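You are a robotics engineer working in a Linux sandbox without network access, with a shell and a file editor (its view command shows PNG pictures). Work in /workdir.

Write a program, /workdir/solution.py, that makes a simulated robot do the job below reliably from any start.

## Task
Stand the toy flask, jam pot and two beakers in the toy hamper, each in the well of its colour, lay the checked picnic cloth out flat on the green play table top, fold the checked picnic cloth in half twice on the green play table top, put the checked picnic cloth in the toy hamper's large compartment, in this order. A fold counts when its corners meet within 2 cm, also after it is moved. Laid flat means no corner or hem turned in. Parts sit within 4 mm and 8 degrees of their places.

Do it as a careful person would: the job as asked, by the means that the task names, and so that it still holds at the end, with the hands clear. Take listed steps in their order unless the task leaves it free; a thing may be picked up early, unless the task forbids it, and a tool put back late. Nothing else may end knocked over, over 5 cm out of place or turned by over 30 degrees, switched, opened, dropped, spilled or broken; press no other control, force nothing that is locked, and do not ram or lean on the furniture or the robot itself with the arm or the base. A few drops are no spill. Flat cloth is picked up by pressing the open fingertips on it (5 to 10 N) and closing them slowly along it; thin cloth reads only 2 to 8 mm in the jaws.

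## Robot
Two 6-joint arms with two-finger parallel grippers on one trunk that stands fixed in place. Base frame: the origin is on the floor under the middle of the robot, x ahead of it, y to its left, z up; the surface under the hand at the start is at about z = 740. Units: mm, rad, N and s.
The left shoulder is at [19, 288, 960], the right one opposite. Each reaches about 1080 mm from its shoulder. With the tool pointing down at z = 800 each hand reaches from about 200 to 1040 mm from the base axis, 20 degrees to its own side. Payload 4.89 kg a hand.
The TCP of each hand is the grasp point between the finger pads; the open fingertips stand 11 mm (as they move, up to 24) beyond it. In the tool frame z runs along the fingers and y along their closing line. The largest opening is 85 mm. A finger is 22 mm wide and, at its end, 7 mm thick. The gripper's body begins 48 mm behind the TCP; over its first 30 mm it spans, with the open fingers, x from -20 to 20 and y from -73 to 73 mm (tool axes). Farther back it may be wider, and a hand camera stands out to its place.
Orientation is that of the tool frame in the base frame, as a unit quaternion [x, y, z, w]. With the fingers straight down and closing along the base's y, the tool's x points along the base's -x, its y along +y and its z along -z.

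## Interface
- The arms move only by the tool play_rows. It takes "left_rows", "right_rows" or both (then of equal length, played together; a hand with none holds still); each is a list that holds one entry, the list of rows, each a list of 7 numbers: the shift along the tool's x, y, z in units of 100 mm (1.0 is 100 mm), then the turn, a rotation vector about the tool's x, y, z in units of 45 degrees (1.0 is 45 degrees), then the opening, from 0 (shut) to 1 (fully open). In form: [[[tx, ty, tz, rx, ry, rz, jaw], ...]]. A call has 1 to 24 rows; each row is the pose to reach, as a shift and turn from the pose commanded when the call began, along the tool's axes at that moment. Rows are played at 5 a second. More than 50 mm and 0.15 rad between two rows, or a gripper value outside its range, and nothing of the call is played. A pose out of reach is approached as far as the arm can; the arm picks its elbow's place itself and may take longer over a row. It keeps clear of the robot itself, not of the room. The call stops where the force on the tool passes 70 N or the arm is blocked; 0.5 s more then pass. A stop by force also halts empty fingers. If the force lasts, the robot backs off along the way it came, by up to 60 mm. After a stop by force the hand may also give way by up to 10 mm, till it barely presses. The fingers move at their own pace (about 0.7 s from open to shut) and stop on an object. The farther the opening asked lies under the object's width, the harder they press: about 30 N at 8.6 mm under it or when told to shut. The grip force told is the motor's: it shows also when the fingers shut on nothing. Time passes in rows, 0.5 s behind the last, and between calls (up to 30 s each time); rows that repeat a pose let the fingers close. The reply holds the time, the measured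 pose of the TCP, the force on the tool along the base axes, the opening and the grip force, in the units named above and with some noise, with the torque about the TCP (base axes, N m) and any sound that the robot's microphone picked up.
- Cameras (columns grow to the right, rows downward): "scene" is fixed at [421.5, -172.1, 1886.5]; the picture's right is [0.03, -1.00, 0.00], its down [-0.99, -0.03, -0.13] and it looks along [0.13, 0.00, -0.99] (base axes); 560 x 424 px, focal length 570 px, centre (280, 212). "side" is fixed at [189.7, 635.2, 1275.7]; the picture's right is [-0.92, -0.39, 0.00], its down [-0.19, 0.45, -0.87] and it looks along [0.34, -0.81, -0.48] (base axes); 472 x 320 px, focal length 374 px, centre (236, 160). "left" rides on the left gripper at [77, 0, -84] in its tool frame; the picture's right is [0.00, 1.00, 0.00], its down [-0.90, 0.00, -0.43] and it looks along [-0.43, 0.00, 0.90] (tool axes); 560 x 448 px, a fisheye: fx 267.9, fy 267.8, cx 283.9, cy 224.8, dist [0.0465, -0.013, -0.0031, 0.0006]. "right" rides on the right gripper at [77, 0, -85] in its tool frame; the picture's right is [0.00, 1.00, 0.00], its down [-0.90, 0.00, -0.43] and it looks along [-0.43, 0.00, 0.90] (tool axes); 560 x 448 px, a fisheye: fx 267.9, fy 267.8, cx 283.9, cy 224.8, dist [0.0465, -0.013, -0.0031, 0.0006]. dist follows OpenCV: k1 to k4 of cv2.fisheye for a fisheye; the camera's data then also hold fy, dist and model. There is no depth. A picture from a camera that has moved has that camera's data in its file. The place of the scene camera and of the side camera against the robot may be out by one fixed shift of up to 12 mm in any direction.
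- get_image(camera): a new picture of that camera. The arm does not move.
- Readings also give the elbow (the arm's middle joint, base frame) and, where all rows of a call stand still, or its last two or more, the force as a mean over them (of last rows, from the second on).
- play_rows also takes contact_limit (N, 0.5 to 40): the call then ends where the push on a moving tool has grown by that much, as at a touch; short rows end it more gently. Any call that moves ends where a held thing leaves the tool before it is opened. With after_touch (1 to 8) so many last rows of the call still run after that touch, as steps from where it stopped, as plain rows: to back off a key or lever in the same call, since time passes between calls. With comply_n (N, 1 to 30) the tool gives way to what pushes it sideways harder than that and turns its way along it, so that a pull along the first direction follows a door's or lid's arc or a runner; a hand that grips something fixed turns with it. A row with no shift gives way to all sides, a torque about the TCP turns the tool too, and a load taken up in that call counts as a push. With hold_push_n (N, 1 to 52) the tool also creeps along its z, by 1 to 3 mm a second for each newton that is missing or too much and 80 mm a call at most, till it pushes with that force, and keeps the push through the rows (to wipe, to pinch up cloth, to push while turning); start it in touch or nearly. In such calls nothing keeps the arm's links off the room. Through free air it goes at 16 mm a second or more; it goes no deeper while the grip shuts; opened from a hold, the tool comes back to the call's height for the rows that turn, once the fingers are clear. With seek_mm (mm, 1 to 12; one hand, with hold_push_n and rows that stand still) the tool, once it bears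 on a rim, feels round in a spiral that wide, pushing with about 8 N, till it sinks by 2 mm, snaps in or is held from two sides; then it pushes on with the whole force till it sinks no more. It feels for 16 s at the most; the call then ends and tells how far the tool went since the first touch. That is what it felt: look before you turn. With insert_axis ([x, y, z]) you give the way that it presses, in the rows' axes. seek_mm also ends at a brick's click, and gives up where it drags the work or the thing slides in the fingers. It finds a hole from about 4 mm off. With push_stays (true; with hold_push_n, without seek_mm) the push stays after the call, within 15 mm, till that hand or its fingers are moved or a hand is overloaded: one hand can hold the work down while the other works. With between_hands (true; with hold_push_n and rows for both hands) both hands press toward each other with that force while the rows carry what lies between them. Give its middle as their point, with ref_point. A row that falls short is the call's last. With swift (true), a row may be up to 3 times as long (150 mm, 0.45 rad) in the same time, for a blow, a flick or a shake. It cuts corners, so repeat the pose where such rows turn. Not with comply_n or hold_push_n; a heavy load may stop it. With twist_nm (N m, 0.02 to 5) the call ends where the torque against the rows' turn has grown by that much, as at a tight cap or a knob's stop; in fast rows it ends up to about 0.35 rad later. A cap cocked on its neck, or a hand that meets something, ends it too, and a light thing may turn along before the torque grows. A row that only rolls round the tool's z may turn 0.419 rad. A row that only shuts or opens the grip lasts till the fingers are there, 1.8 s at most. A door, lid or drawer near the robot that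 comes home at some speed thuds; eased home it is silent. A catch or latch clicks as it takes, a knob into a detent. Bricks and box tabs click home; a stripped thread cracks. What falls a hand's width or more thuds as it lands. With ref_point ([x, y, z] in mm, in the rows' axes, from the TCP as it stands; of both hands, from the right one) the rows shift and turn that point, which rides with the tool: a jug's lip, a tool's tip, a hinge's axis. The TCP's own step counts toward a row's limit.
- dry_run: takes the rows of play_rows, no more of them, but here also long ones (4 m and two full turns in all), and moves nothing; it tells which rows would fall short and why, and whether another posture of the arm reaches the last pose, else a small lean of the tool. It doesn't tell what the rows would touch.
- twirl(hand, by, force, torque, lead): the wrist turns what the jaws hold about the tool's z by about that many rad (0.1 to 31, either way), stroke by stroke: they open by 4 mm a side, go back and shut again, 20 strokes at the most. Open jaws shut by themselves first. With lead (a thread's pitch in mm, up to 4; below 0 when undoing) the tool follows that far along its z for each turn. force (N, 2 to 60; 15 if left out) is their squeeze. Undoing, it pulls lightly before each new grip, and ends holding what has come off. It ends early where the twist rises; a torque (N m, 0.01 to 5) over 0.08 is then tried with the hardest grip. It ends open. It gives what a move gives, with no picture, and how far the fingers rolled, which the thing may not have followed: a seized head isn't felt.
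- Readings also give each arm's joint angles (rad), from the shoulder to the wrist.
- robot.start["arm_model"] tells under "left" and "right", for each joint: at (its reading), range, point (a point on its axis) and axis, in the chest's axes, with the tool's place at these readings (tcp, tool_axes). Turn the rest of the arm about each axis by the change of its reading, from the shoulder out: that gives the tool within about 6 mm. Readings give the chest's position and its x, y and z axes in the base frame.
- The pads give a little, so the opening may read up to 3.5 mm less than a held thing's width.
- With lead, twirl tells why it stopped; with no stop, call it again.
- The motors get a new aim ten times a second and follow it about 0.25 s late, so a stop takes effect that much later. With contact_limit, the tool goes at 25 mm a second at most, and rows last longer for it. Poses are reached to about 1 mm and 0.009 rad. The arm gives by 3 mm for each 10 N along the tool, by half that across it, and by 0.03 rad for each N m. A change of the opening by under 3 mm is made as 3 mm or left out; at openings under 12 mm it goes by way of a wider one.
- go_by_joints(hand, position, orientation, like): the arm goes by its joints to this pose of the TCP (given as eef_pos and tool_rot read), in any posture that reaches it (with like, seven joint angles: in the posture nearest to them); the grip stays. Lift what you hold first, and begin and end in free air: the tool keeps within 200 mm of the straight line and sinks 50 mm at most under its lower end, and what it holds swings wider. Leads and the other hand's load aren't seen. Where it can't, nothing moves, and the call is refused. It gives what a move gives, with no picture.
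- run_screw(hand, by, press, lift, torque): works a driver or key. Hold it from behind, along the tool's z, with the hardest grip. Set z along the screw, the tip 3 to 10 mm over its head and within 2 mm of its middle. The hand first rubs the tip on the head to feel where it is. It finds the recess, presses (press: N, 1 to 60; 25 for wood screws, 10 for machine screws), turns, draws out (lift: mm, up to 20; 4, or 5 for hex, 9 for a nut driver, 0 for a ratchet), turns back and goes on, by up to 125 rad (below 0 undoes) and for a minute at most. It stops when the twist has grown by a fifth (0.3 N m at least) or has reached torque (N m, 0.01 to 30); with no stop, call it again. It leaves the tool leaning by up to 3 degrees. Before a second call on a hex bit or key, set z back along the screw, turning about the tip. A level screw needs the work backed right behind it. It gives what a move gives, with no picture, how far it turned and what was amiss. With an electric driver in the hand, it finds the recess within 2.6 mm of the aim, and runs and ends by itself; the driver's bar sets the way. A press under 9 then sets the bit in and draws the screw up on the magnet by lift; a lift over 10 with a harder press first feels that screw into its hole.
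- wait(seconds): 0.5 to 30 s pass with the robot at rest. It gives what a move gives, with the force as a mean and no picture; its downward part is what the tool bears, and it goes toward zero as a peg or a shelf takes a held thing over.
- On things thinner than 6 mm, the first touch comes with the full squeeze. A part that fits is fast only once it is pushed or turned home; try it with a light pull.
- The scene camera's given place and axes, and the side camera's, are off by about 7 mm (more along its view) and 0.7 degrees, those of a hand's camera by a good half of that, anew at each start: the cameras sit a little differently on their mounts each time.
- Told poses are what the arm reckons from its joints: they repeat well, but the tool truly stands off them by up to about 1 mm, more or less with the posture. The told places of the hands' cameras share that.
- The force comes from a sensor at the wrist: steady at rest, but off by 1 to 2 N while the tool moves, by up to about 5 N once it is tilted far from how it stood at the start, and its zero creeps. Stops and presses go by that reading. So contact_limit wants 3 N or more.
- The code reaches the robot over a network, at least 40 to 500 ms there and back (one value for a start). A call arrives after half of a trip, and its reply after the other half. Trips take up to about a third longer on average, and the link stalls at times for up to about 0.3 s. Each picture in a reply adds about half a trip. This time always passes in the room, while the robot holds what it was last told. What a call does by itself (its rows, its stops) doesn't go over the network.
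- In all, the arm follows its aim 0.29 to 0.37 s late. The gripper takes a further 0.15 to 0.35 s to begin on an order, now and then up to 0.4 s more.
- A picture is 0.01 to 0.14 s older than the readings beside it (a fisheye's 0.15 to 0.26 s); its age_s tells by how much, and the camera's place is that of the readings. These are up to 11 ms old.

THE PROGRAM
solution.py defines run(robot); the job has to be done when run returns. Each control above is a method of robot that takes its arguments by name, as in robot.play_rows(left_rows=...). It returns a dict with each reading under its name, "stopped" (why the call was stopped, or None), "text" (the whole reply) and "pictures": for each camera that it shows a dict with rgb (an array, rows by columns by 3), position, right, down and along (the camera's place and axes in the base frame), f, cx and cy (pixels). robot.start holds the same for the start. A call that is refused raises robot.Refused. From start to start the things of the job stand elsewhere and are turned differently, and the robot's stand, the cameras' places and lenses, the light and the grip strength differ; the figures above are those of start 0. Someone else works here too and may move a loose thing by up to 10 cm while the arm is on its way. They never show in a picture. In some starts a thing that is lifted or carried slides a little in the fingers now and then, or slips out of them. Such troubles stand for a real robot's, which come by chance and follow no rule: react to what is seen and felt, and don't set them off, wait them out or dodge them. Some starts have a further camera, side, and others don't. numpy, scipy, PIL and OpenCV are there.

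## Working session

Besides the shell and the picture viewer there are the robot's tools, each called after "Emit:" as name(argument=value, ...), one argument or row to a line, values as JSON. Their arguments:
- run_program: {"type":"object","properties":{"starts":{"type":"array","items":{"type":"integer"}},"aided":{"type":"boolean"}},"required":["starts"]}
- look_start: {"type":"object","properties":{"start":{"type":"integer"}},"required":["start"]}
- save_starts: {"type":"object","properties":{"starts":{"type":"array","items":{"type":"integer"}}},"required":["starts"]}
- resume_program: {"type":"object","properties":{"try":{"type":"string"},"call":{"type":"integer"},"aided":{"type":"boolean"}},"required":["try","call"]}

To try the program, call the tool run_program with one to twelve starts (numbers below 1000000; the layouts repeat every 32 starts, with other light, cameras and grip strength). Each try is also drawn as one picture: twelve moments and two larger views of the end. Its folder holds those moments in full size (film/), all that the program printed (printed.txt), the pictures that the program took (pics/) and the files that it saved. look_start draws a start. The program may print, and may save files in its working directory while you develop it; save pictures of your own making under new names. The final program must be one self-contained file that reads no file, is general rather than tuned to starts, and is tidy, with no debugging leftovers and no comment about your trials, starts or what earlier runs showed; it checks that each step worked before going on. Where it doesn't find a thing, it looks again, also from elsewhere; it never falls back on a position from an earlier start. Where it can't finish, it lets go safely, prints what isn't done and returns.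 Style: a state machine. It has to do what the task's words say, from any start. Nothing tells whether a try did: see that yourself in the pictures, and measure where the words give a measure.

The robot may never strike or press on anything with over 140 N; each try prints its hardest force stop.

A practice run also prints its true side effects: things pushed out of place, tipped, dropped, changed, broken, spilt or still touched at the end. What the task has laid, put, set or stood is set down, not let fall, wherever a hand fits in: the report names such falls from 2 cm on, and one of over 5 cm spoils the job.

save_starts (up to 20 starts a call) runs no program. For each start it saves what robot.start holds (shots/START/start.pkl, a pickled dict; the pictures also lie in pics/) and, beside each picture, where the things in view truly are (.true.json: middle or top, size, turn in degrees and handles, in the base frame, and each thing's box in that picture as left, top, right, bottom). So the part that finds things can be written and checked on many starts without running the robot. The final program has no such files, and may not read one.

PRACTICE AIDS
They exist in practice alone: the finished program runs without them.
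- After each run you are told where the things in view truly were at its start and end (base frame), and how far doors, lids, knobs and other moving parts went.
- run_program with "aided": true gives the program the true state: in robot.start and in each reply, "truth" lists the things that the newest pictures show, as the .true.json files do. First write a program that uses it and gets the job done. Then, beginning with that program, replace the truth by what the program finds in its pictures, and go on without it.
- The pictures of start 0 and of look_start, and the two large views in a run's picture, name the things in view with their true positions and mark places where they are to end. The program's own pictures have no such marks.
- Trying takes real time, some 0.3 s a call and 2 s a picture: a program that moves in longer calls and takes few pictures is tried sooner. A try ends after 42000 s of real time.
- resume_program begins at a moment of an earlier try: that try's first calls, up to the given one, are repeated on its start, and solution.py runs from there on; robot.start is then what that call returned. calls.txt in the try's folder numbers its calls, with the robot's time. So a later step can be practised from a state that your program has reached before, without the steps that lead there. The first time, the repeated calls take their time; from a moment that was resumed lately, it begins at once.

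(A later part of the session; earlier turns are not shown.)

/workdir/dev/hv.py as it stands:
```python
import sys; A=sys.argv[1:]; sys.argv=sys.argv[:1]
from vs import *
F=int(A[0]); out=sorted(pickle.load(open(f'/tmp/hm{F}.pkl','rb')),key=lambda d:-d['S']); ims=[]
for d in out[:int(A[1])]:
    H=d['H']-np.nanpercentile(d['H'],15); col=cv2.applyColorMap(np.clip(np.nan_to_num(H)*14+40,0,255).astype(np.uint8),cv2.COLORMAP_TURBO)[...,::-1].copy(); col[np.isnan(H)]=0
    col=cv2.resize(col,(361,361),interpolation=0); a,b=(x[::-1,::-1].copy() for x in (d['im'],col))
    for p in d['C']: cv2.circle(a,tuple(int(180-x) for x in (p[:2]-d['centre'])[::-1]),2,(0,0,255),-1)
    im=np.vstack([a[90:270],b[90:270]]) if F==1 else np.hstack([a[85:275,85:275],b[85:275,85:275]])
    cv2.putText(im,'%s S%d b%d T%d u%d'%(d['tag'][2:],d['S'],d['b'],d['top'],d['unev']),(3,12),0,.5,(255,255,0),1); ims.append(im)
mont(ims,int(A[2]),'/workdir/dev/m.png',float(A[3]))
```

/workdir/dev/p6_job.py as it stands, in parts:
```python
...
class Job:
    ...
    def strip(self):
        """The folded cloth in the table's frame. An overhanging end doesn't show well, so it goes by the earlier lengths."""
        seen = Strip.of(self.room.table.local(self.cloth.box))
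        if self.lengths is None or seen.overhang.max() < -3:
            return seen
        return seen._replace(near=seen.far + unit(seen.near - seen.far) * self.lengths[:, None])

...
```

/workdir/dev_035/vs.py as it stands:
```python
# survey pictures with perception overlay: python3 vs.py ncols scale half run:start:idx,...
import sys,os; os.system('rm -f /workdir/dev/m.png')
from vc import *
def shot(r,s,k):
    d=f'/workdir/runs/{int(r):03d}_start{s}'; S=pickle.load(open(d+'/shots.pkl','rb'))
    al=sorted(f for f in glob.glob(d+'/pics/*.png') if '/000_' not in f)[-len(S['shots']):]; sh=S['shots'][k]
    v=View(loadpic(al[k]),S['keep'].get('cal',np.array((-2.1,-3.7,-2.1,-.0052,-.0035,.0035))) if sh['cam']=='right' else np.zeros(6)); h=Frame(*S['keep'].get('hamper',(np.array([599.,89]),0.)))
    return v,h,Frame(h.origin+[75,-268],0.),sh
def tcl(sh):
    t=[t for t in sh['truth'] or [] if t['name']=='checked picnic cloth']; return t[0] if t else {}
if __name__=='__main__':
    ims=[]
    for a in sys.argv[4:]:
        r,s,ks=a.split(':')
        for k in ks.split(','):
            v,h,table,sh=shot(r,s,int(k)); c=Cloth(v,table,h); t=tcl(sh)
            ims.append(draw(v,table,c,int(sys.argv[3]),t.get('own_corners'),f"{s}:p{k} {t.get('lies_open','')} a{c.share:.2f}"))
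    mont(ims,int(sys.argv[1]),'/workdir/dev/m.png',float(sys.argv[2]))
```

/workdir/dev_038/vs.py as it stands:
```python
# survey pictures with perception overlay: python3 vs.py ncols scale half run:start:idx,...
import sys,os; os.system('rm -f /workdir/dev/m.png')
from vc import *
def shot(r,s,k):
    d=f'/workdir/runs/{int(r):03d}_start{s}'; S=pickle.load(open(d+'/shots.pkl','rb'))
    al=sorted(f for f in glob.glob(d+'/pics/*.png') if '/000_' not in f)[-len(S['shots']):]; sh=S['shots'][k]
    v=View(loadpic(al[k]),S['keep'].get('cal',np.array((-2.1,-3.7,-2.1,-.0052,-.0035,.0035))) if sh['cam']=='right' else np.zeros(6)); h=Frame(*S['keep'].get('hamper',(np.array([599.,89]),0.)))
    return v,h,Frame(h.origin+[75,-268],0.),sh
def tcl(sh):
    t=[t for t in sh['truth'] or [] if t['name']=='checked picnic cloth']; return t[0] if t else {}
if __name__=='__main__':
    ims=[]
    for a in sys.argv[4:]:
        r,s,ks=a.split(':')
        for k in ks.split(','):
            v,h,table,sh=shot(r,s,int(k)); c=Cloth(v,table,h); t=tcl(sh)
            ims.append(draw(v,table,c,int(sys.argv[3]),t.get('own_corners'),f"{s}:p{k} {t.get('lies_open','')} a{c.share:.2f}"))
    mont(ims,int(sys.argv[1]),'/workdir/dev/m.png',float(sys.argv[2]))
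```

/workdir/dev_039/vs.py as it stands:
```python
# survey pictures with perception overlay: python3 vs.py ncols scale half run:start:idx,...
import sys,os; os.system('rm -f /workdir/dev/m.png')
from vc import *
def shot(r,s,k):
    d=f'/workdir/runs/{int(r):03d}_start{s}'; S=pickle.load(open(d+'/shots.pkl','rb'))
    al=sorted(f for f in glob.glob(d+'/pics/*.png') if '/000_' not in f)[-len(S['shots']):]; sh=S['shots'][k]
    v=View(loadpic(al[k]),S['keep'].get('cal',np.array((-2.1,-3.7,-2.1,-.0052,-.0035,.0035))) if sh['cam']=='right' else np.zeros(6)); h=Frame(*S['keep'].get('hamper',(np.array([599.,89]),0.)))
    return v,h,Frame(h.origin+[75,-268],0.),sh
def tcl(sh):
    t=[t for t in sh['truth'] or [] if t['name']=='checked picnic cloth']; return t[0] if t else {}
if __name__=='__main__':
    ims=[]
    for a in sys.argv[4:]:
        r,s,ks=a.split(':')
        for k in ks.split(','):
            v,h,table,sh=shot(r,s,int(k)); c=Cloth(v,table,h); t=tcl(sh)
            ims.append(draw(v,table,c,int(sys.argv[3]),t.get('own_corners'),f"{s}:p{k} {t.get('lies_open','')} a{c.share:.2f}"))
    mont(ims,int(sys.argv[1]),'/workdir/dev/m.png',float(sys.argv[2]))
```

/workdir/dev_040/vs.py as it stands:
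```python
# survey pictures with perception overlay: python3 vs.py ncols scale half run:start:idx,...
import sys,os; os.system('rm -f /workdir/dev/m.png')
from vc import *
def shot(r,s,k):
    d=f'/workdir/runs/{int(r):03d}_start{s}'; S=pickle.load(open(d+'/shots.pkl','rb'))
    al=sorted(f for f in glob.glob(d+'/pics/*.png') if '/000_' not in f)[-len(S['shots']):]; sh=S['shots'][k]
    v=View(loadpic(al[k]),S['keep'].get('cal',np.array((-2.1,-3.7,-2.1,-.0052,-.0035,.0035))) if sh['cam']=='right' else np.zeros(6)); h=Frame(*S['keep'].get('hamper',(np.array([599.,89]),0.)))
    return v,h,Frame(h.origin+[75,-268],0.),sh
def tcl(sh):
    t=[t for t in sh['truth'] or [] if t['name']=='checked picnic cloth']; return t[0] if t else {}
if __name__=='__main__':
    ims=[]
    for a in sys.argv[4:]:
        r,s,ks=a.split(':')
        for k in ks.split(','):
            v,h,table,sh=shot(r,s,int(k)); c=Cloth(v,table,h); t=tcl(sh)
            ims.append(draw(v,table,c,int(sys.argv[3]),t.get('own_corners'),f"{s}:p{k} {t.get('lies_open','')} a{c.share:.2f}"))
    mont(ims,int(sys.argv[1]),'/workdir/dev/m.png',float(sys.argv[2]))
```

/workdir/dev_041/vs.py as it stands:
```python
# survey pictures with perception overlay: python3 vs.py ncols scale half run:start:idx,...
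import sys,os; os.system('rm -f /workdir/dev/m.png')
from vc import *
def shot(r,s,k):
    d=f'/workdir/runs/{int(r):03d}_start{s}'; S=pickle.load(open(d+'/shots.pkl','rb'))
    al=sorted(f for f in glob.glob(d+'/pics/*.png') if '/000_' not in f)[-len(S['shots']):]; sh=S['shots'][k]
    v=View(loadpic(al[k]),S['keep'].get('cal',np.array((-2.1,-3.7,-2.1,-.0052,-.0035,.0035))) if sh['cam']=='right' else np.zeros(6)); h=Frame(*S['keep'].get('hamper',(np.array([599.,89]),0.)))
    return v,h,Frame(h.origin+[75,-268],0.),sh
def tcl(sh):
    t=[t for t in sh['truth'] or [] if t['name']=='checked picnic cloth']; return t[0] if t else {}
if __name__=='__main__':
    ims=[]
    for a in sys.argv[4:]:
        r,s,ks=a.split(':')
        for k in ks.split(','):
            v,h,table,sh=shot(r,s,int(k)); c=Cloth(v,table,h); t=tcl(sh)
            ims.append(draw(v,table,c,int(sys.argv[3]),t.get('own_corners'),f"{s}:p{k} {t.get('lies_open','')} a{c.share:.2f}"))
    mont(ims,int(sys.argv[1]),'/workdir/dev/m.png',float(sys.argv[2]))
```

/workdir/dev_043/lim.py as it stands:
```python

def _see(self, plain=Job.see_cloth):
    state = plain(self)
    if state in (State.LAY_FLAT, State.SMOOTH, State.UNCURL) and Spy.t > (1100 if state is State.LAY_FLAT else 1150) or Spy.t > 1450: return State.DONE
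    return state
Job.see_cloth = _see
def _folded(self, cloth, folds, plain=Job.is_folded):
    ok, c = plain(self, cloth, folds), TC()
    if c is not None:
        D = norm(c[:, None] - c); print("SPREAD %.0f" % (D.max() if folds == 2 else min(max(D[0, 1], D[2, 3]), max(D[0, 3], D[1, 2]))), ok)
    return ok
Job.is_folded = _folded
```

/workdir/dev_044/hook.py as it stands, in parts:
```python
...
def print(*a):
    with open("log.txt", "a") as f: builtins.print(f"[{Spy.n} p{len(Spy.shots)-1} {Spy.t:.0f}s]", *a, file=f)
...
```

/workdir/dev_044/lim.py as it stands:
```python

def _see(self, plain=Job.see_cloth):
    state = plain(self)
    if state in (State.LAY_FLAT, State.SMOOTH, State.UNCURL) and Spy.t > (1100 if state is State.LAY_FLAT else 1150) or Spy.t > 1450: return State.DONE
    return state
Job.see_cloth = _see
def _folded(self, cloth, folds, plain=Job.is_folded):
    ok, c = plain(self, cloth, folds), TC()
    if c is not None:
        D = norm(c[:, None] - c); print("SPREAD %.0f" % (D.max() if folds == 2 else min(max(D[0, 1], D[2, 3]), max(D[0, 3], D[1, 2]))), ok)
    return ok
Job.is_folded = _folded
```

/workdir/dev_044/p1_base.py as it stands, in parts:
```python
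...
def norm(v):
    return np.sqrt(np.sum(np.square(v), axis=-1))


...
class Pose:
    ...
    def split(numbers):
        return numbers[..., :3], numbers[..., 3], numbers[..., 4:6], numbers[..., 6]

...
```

View /workdir/dev/m.png

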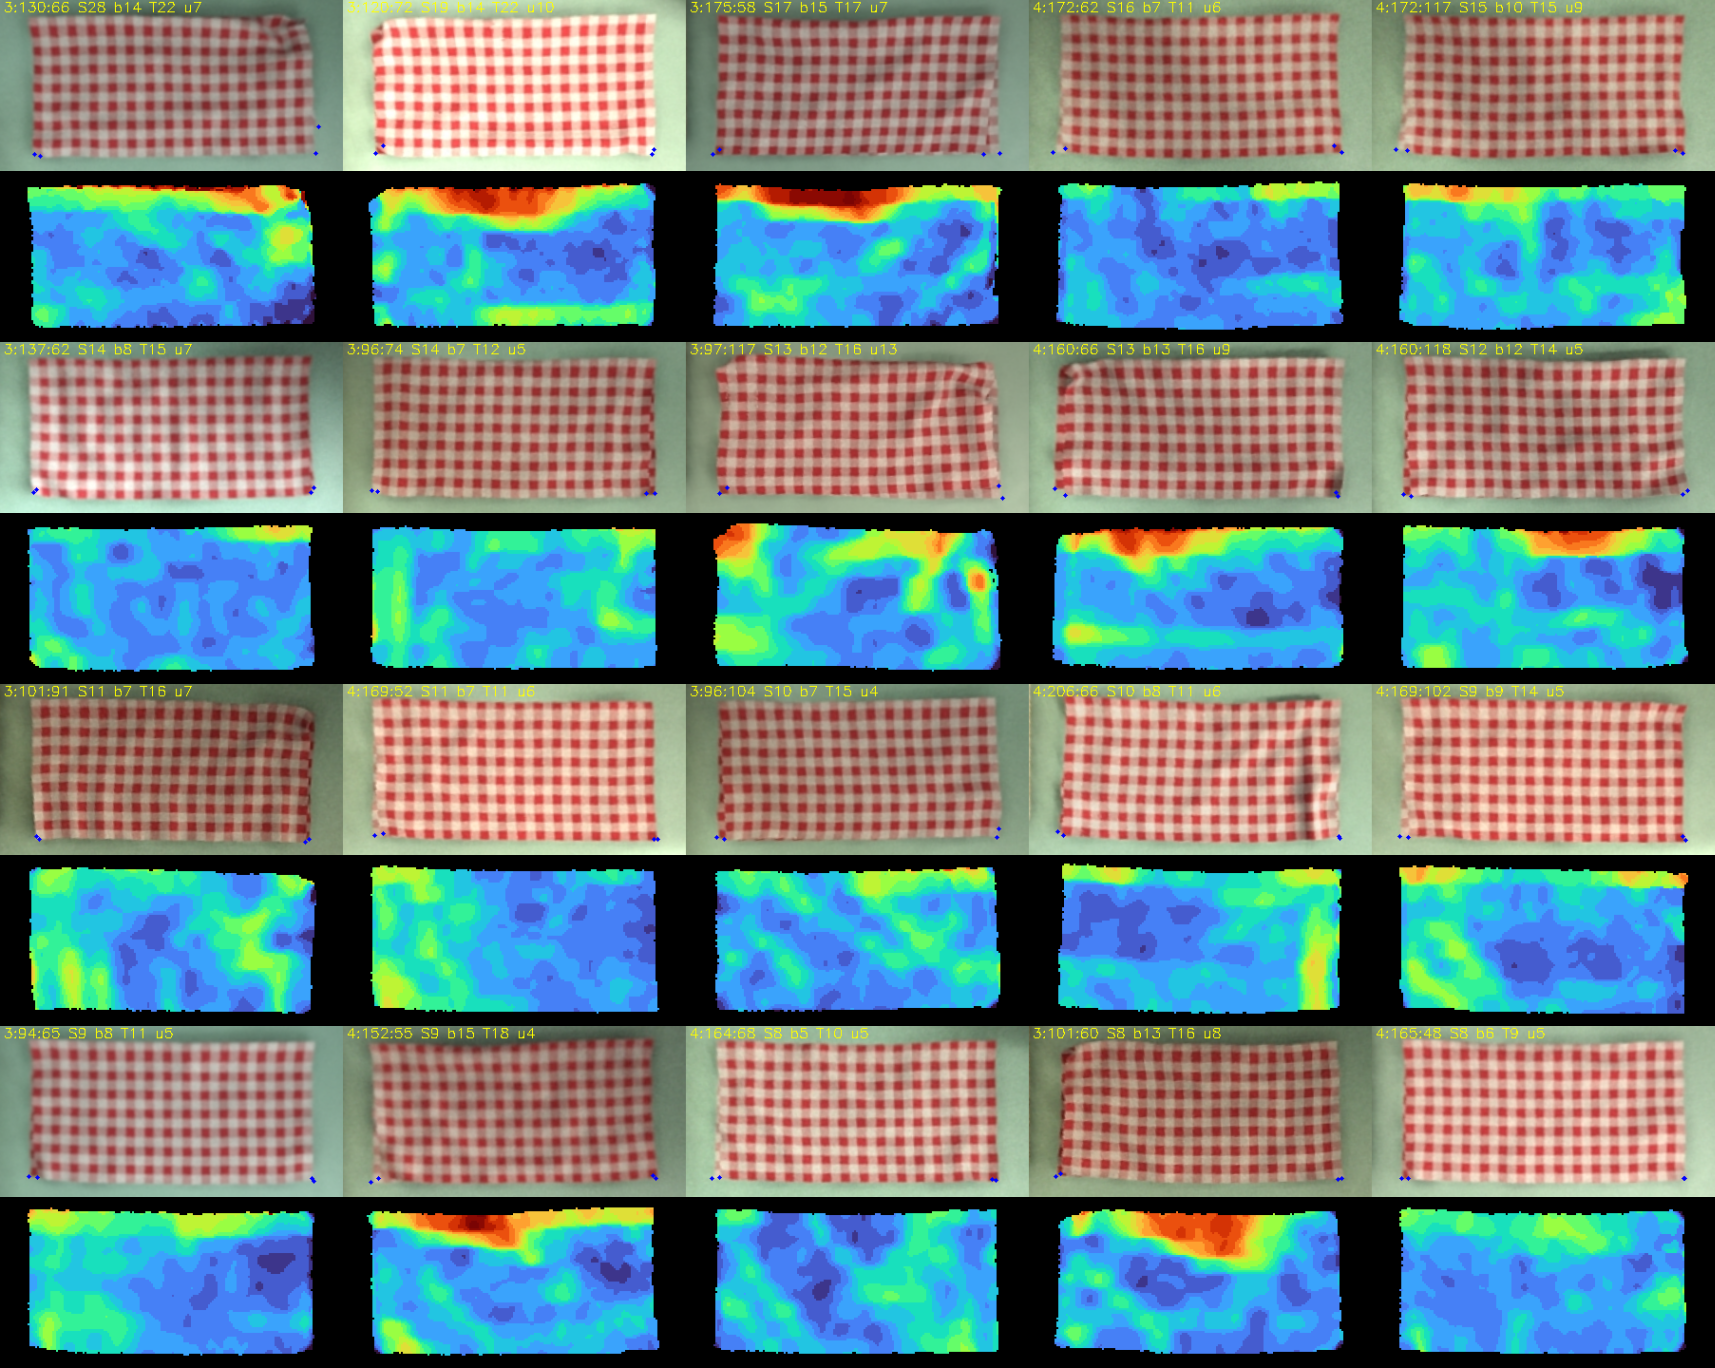

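```bash
cd /workdir/dev; cat > f6.py <<'EOF'
# fold-1 offsets, top minus bottom
import sys,re,glob,numpy as np
R=[]
for r in sys.argv[1:]:
  for f in sorted(glob.glob(f'/workdir/runs/{r}_start*/log.txt')):
    s=f.split('start')[1].split('/')[0]; st=0
    for l in open(f):
        w=l.split('] ',1)[-1].split(); C=np.array(re.findall(r'(-?\d+),(-?\d+),(-?\d+)',l),float)
        if not w: continue
        if w[0]=='plan': st=1; swing=float(w[4]); lead=np.radians(float(w[6])); leans=l.split('leans')[1].strip()
        if w[0]=='While': st=0
        if w[0]=='SEE' and len(C)==4:
            if st:
                a=lead-swing; fwd=pre[:,:2]@[np.cos(a),np.sin(a)]; o=np.argsort(fwd); top,bot=o[:2],o[2:]
                M=np.array([[np.cos(lead),np.sin(lead)],[-np.sin(lead),np.cos(lead)]]); Q=np.c_[C[:,:2]@M.T,C[:,2]]
                top=top[np.argsort(-Q[top,1])]; bot=bot[np.argsort(-Q[bot,1])]; d=Q[top]-Q[bot]
                R.append(np.r_[d[:,:2].ravel()]); print(r,'%4s'%s,'sw %4.1f'%swing,'L',d[0].astype(int),'R',d[1].astype(int),'width top %d bot %d'%(Q[top[0],1]-Q[top[1],1],Q[bot[0],1]-Q[bot[1],1]),'pre %d %d'%(np.linalg.norm(pre[top[0],:2]-pre[top[1],:2]),np.linalg.norm(pre[bot[0],:2]-pre[bot[1],:2])),'prez',pre[top,2].astype(int),pre[bot,2].astype(int),leans); st=0
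            pre=C
print(np.median(R,0),np.std(R,0).round(1))
EOF
python3 f6.py 040 043 044; python3 hv.py 2 20 4 1.1
```

```text
040   61 sw  0.0 L [-20 -15   0] R [ 1 -6  0] width top 288 bot 297 pre 289 290 prez [1 1] [2 2] [0.0, 0.0]
040   66 sw  0.0 L [-4 -6  2] R [ 1  3 11] width top 287 bot 296 pre 285 286 prez [ 3 11] [1 1] [0.0, 0.0]
040   66 sw -0.0 L [-2 -6  0] R [2 0 7] width top 288 bot 294 pre 288 282 prez [1 4] [1 5] [0.0, 0.0]
040   68 sw -0.0 L [-6 -2 10] R [-1  8  5] width top 285 bot 295 pre 276 288 prez [11  5] [1 1] [0.0, 0.0]
040   70 sw  0.0 L [ -2 -15  -1] R [-2 -7  1] width top 289 bot 297 pre 292 284 prez [1 3] [1 1] [0.0, 0.0]
040   72 sw -0.0 L [2 0 1] R [0 4 1] width top 290 bot 296 pre 286 293 prez [1 1] [1 1] [0.0, 0.0]
040   73 sw -0.1 L [-4 -1 10] R [-3  6  0] width top 286 bot 293 pre 282 286 prez [6 1] [7 3] [0.0, 0.0]
040   76 sw -0.0 L [-1 -5  4] R [0 0 1] width top 288 bot 293 pre 285 283 prez [3 1] [1 1] [0.0, 0.0]
040   76 sw -0.0 L [-1 -2  1] R [-5 -1  6] width top 289 bot 290 pre 296 285 prez [1 8] [1 3] [0.0, 0.0]
040   84 sw -0.1 L [-1 -5  4] R [-1  3  4] width top 287 bot 295 pre 285 292 prez [5 3] [1 3] [0.0, 0.0]
040   89 sw  0.1 L [-2  4  0] R [-3  6  3] width top 290 bot 292 pre 293 276 prez [1 4] [1 4] [0.0, 0.0]
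040   90 sw -0.1 L [  4 -10   6] R [-4 -3  0] width top 286 bot 293 pre 285 276 prez [8 1] [1 1] [0.0, 0.0]
043  101 sw -0.0 L [ 3 -5  1] R [ 1 -4  7] width top 296 bot 297 pre 294 292 prez [1 9] [5 2] [0.2, 0.0]
043  101 sw -0.0 L [-3 -3 11] R [-3  4  0] width top 280 bot 287 pre 278 284 prez [14  1] [1 7] [0.1, 0.0]
043  120 sw -0.0 L [ 8 -8 16] R [-5  2  0] width top 283 bot 293 pre 280 290 prez [21  1] [1 4] [0.0, 0.0]
043  130 sw -0.1 L [2 6 0] R [-28   3   2] width top 296 bot 293 pre 295 282 prez [1 3] [3 1] [0.0, 0.0]
043  130 sw -0.1 L [2 3 0] R [-5  3  0] width top 292 bot 292 pre 290 285 prez [1 1] [3 1] [0.0, 0.0]
043  132 sw -0.0 L [0 4 5] R [0 7 1] width top 293 bot 296 pre 293 289 prez [1 1] [6 4] [0.0, 0.0]
043  137 sw  0.1 L [ 3 -3 14] R [-5  3  1] width top 289 bot 295 pre 290 284 prez [14  1] [3 2] [0.0, 0.0]
043  140 sw -0.1 L [-3  2  3] R [-1  3  0] width top 294 bot 295 pre 293 285 prez [5 1] [4 3] [0.0, 0.0]
043  140 sw  0.0 L [ 4 -4  0] R [ 4 -4  0] width top 293 bot 293 pre 294 287 prez [1 1] [1 1] [0.0, 0.0]
043  175 sw  0.0 L [-5  7  0] R [-1 17  1] width top 285 bot 295 pre 280 292 prez [1 2] [1 1] [0.3, 0.0]
043   94 sw -0.0 L [-1 -9  0] R [-3 -2  0] width top 291 bot 298 pre 291 294 prez [1 1] [1 3] [0.0, 0.0]
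043   96 sw  0.0 L [1 6 2] R [ 0  9 11] width top 289 bot 292 pre 288 287 prez [2 9] [1 1] [0.0, 0.0]
043   96 sw -0.1 L [-2 -8  0] R [-9  2  4] width top 287 bot 297 pre 278 287 prez [1 3] [1 9] [0.0, 0.0]
043   97 sw -0.1 L [ 2 -5  3] R [-3 -2  2] width top 293 bot 296 pre 293 289 prez [1 1] [4 1] [0.0, 0.0]
043   97 sw  0.0 L [-6  8  0] R [13  4 -1] width top 294 bot 290 pre 292 282 prez [1 1] [5 1] [0.1, 0.0]
043   99 sw  0.1 L [ 2 -5  1] R [3 2 1] width top 291 bot 298 pre 288 294 prez [1 1] [1 2] [0.0, 0.0]
044  152 sw  0.0 L [ 4 -8  1] R [-3 -3  1] width top 292 bot 297 pre 294 289 prez [1 3] [1 1] [0.0, 0.0]
044  160 sw -0.0 L [ -6 -11   1] R [-3 -2 11] width top 286 bot 296 pre 288 291 prez [ 1 10] [1 6] [0.0, 0.0]
044  160 sw  0.1 L [-2 -8  3] R [ 4 -5 11] width top 291 bot 294 pre 288 290 prez [ 3 15] [2 3] [0.0, 0.0]
044  162 sw -0.0 L [ 2 -2  1] R [0 2 1] width top 293 bot 297 pre 293 290 prez [1 1] [1 1] [0.0, 0.0]
044  163 sw  0.0 L [-2 -2  0] R [0 2 6] width top 293 bot 297 pre 291 290 prez [1 4] [2 1] [0.0, 0.0]
044  164 sw -0.1 L [ 1 -8  2] R [-1 -4  6] width top 291 bot 295 pre 288 282 prez [1 5] [1 8] [0.0, 0.0]
044  165 sw -0.0 L [ 0 -7  1] R [ 0 -1  8] width top 291 bot 297 pre 291 292 prez [1 9] [1 3] [0.1, 0.0]
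044  169 sw -0.0 L [ 2 -9  7] R [ 0 -4  5] width top 289 bot 294 pre 289 287 prez [7 5] [4 1] [0.0, 0.0]
044  169 sw -0.0 L [-1 -9  2] R [-4 -3  3] width top 292 bot 298 pre 292 295 prez [1 3] [1 1] [0.0, 0.0]
044  172 sw -0.1 L [  4 -13  10] R [-7 -8  0] width top 291 bot 296 pre 290 286 prez [8 1] [5 3] [0.0, 0.0]
044  172 sw -0.2 L [ -1 -12  10] R [-3 -8  6] width top 290 bot 294 pre 289 286 prez [10  3] [5 8] [0.1, 0.0]
044  182 sw  0.0 L [ 0 -3  0] R [-5  3  0] width top 291 bot 297 pre 290 288 prez [3 1] [1 6] [0.0, 0.0]
044  190 sw -0.0 L [-3  0  1] R [2 4 2] width top 287 bot 291 pre 287 286 prez [1 1] [3 2] [0.0, 0.0]
044  206 sw -0.0 L [-4 -6  7] R [2 1 1] width top 290 bot 297 pre 288 296 prez [2 1] [4 3] [0.3, 0.0]
[-1. -5. -1.  2.] [4.3 5.7 5.4 4.9]
```

View /workdir/dev/m.png

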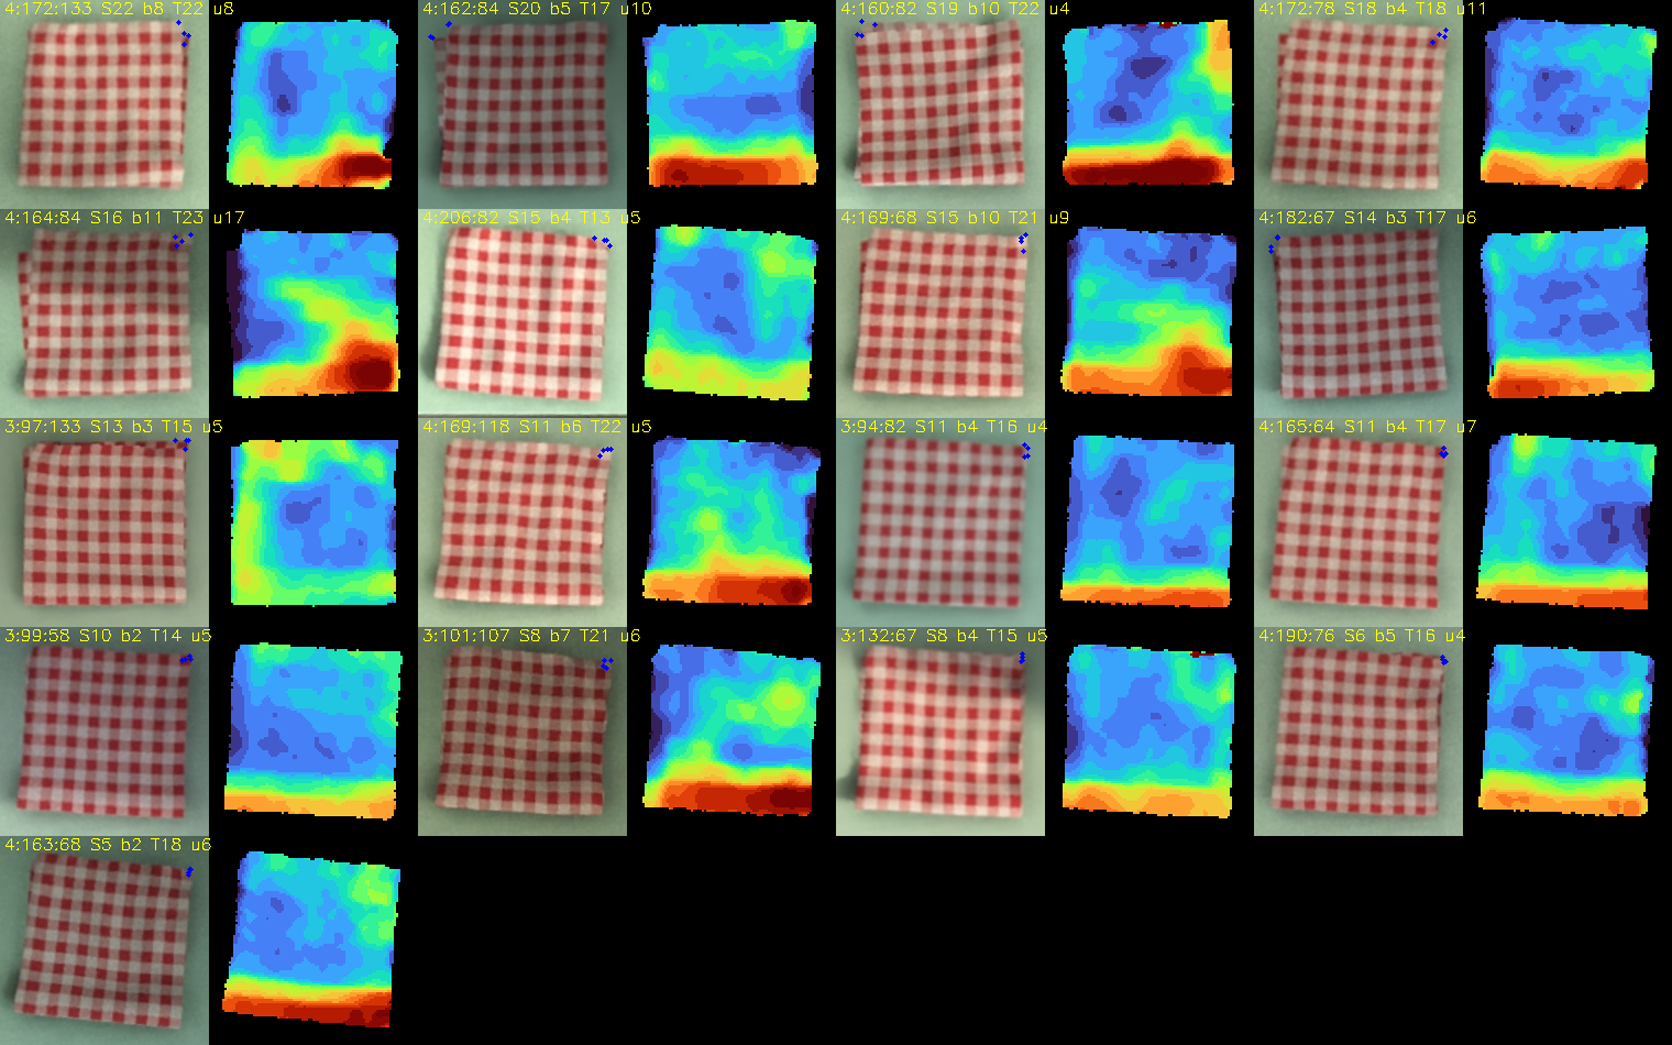

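```bash
cd /workdir; wc -l dev/p*.py dev/hook.py dev/lim.py solution.py; cat dev/b.sh
```

```text
   309 dev/p1_base.py
   134 dev/p2_vision.py
   182 dev/p3_toys.py
   198 dev/p4_cloth.py
   456 dev/p5_plan.py
   893 dev/p6_job.py
    15 dev/pk.py
    11 dev/pp.py
    13 dev/pz.py
    48 dev/hook.py
    12 dev/lim.py
  2227 solution.py
  4498 total
cd /workdir/dev; cat p1_base.py p2_vision.py p3_toys.py p4_cloth.py p5_plan.py p6_job.py $1 hook.py > ../solution.py; python3 -m py_compile ../solution.py
```

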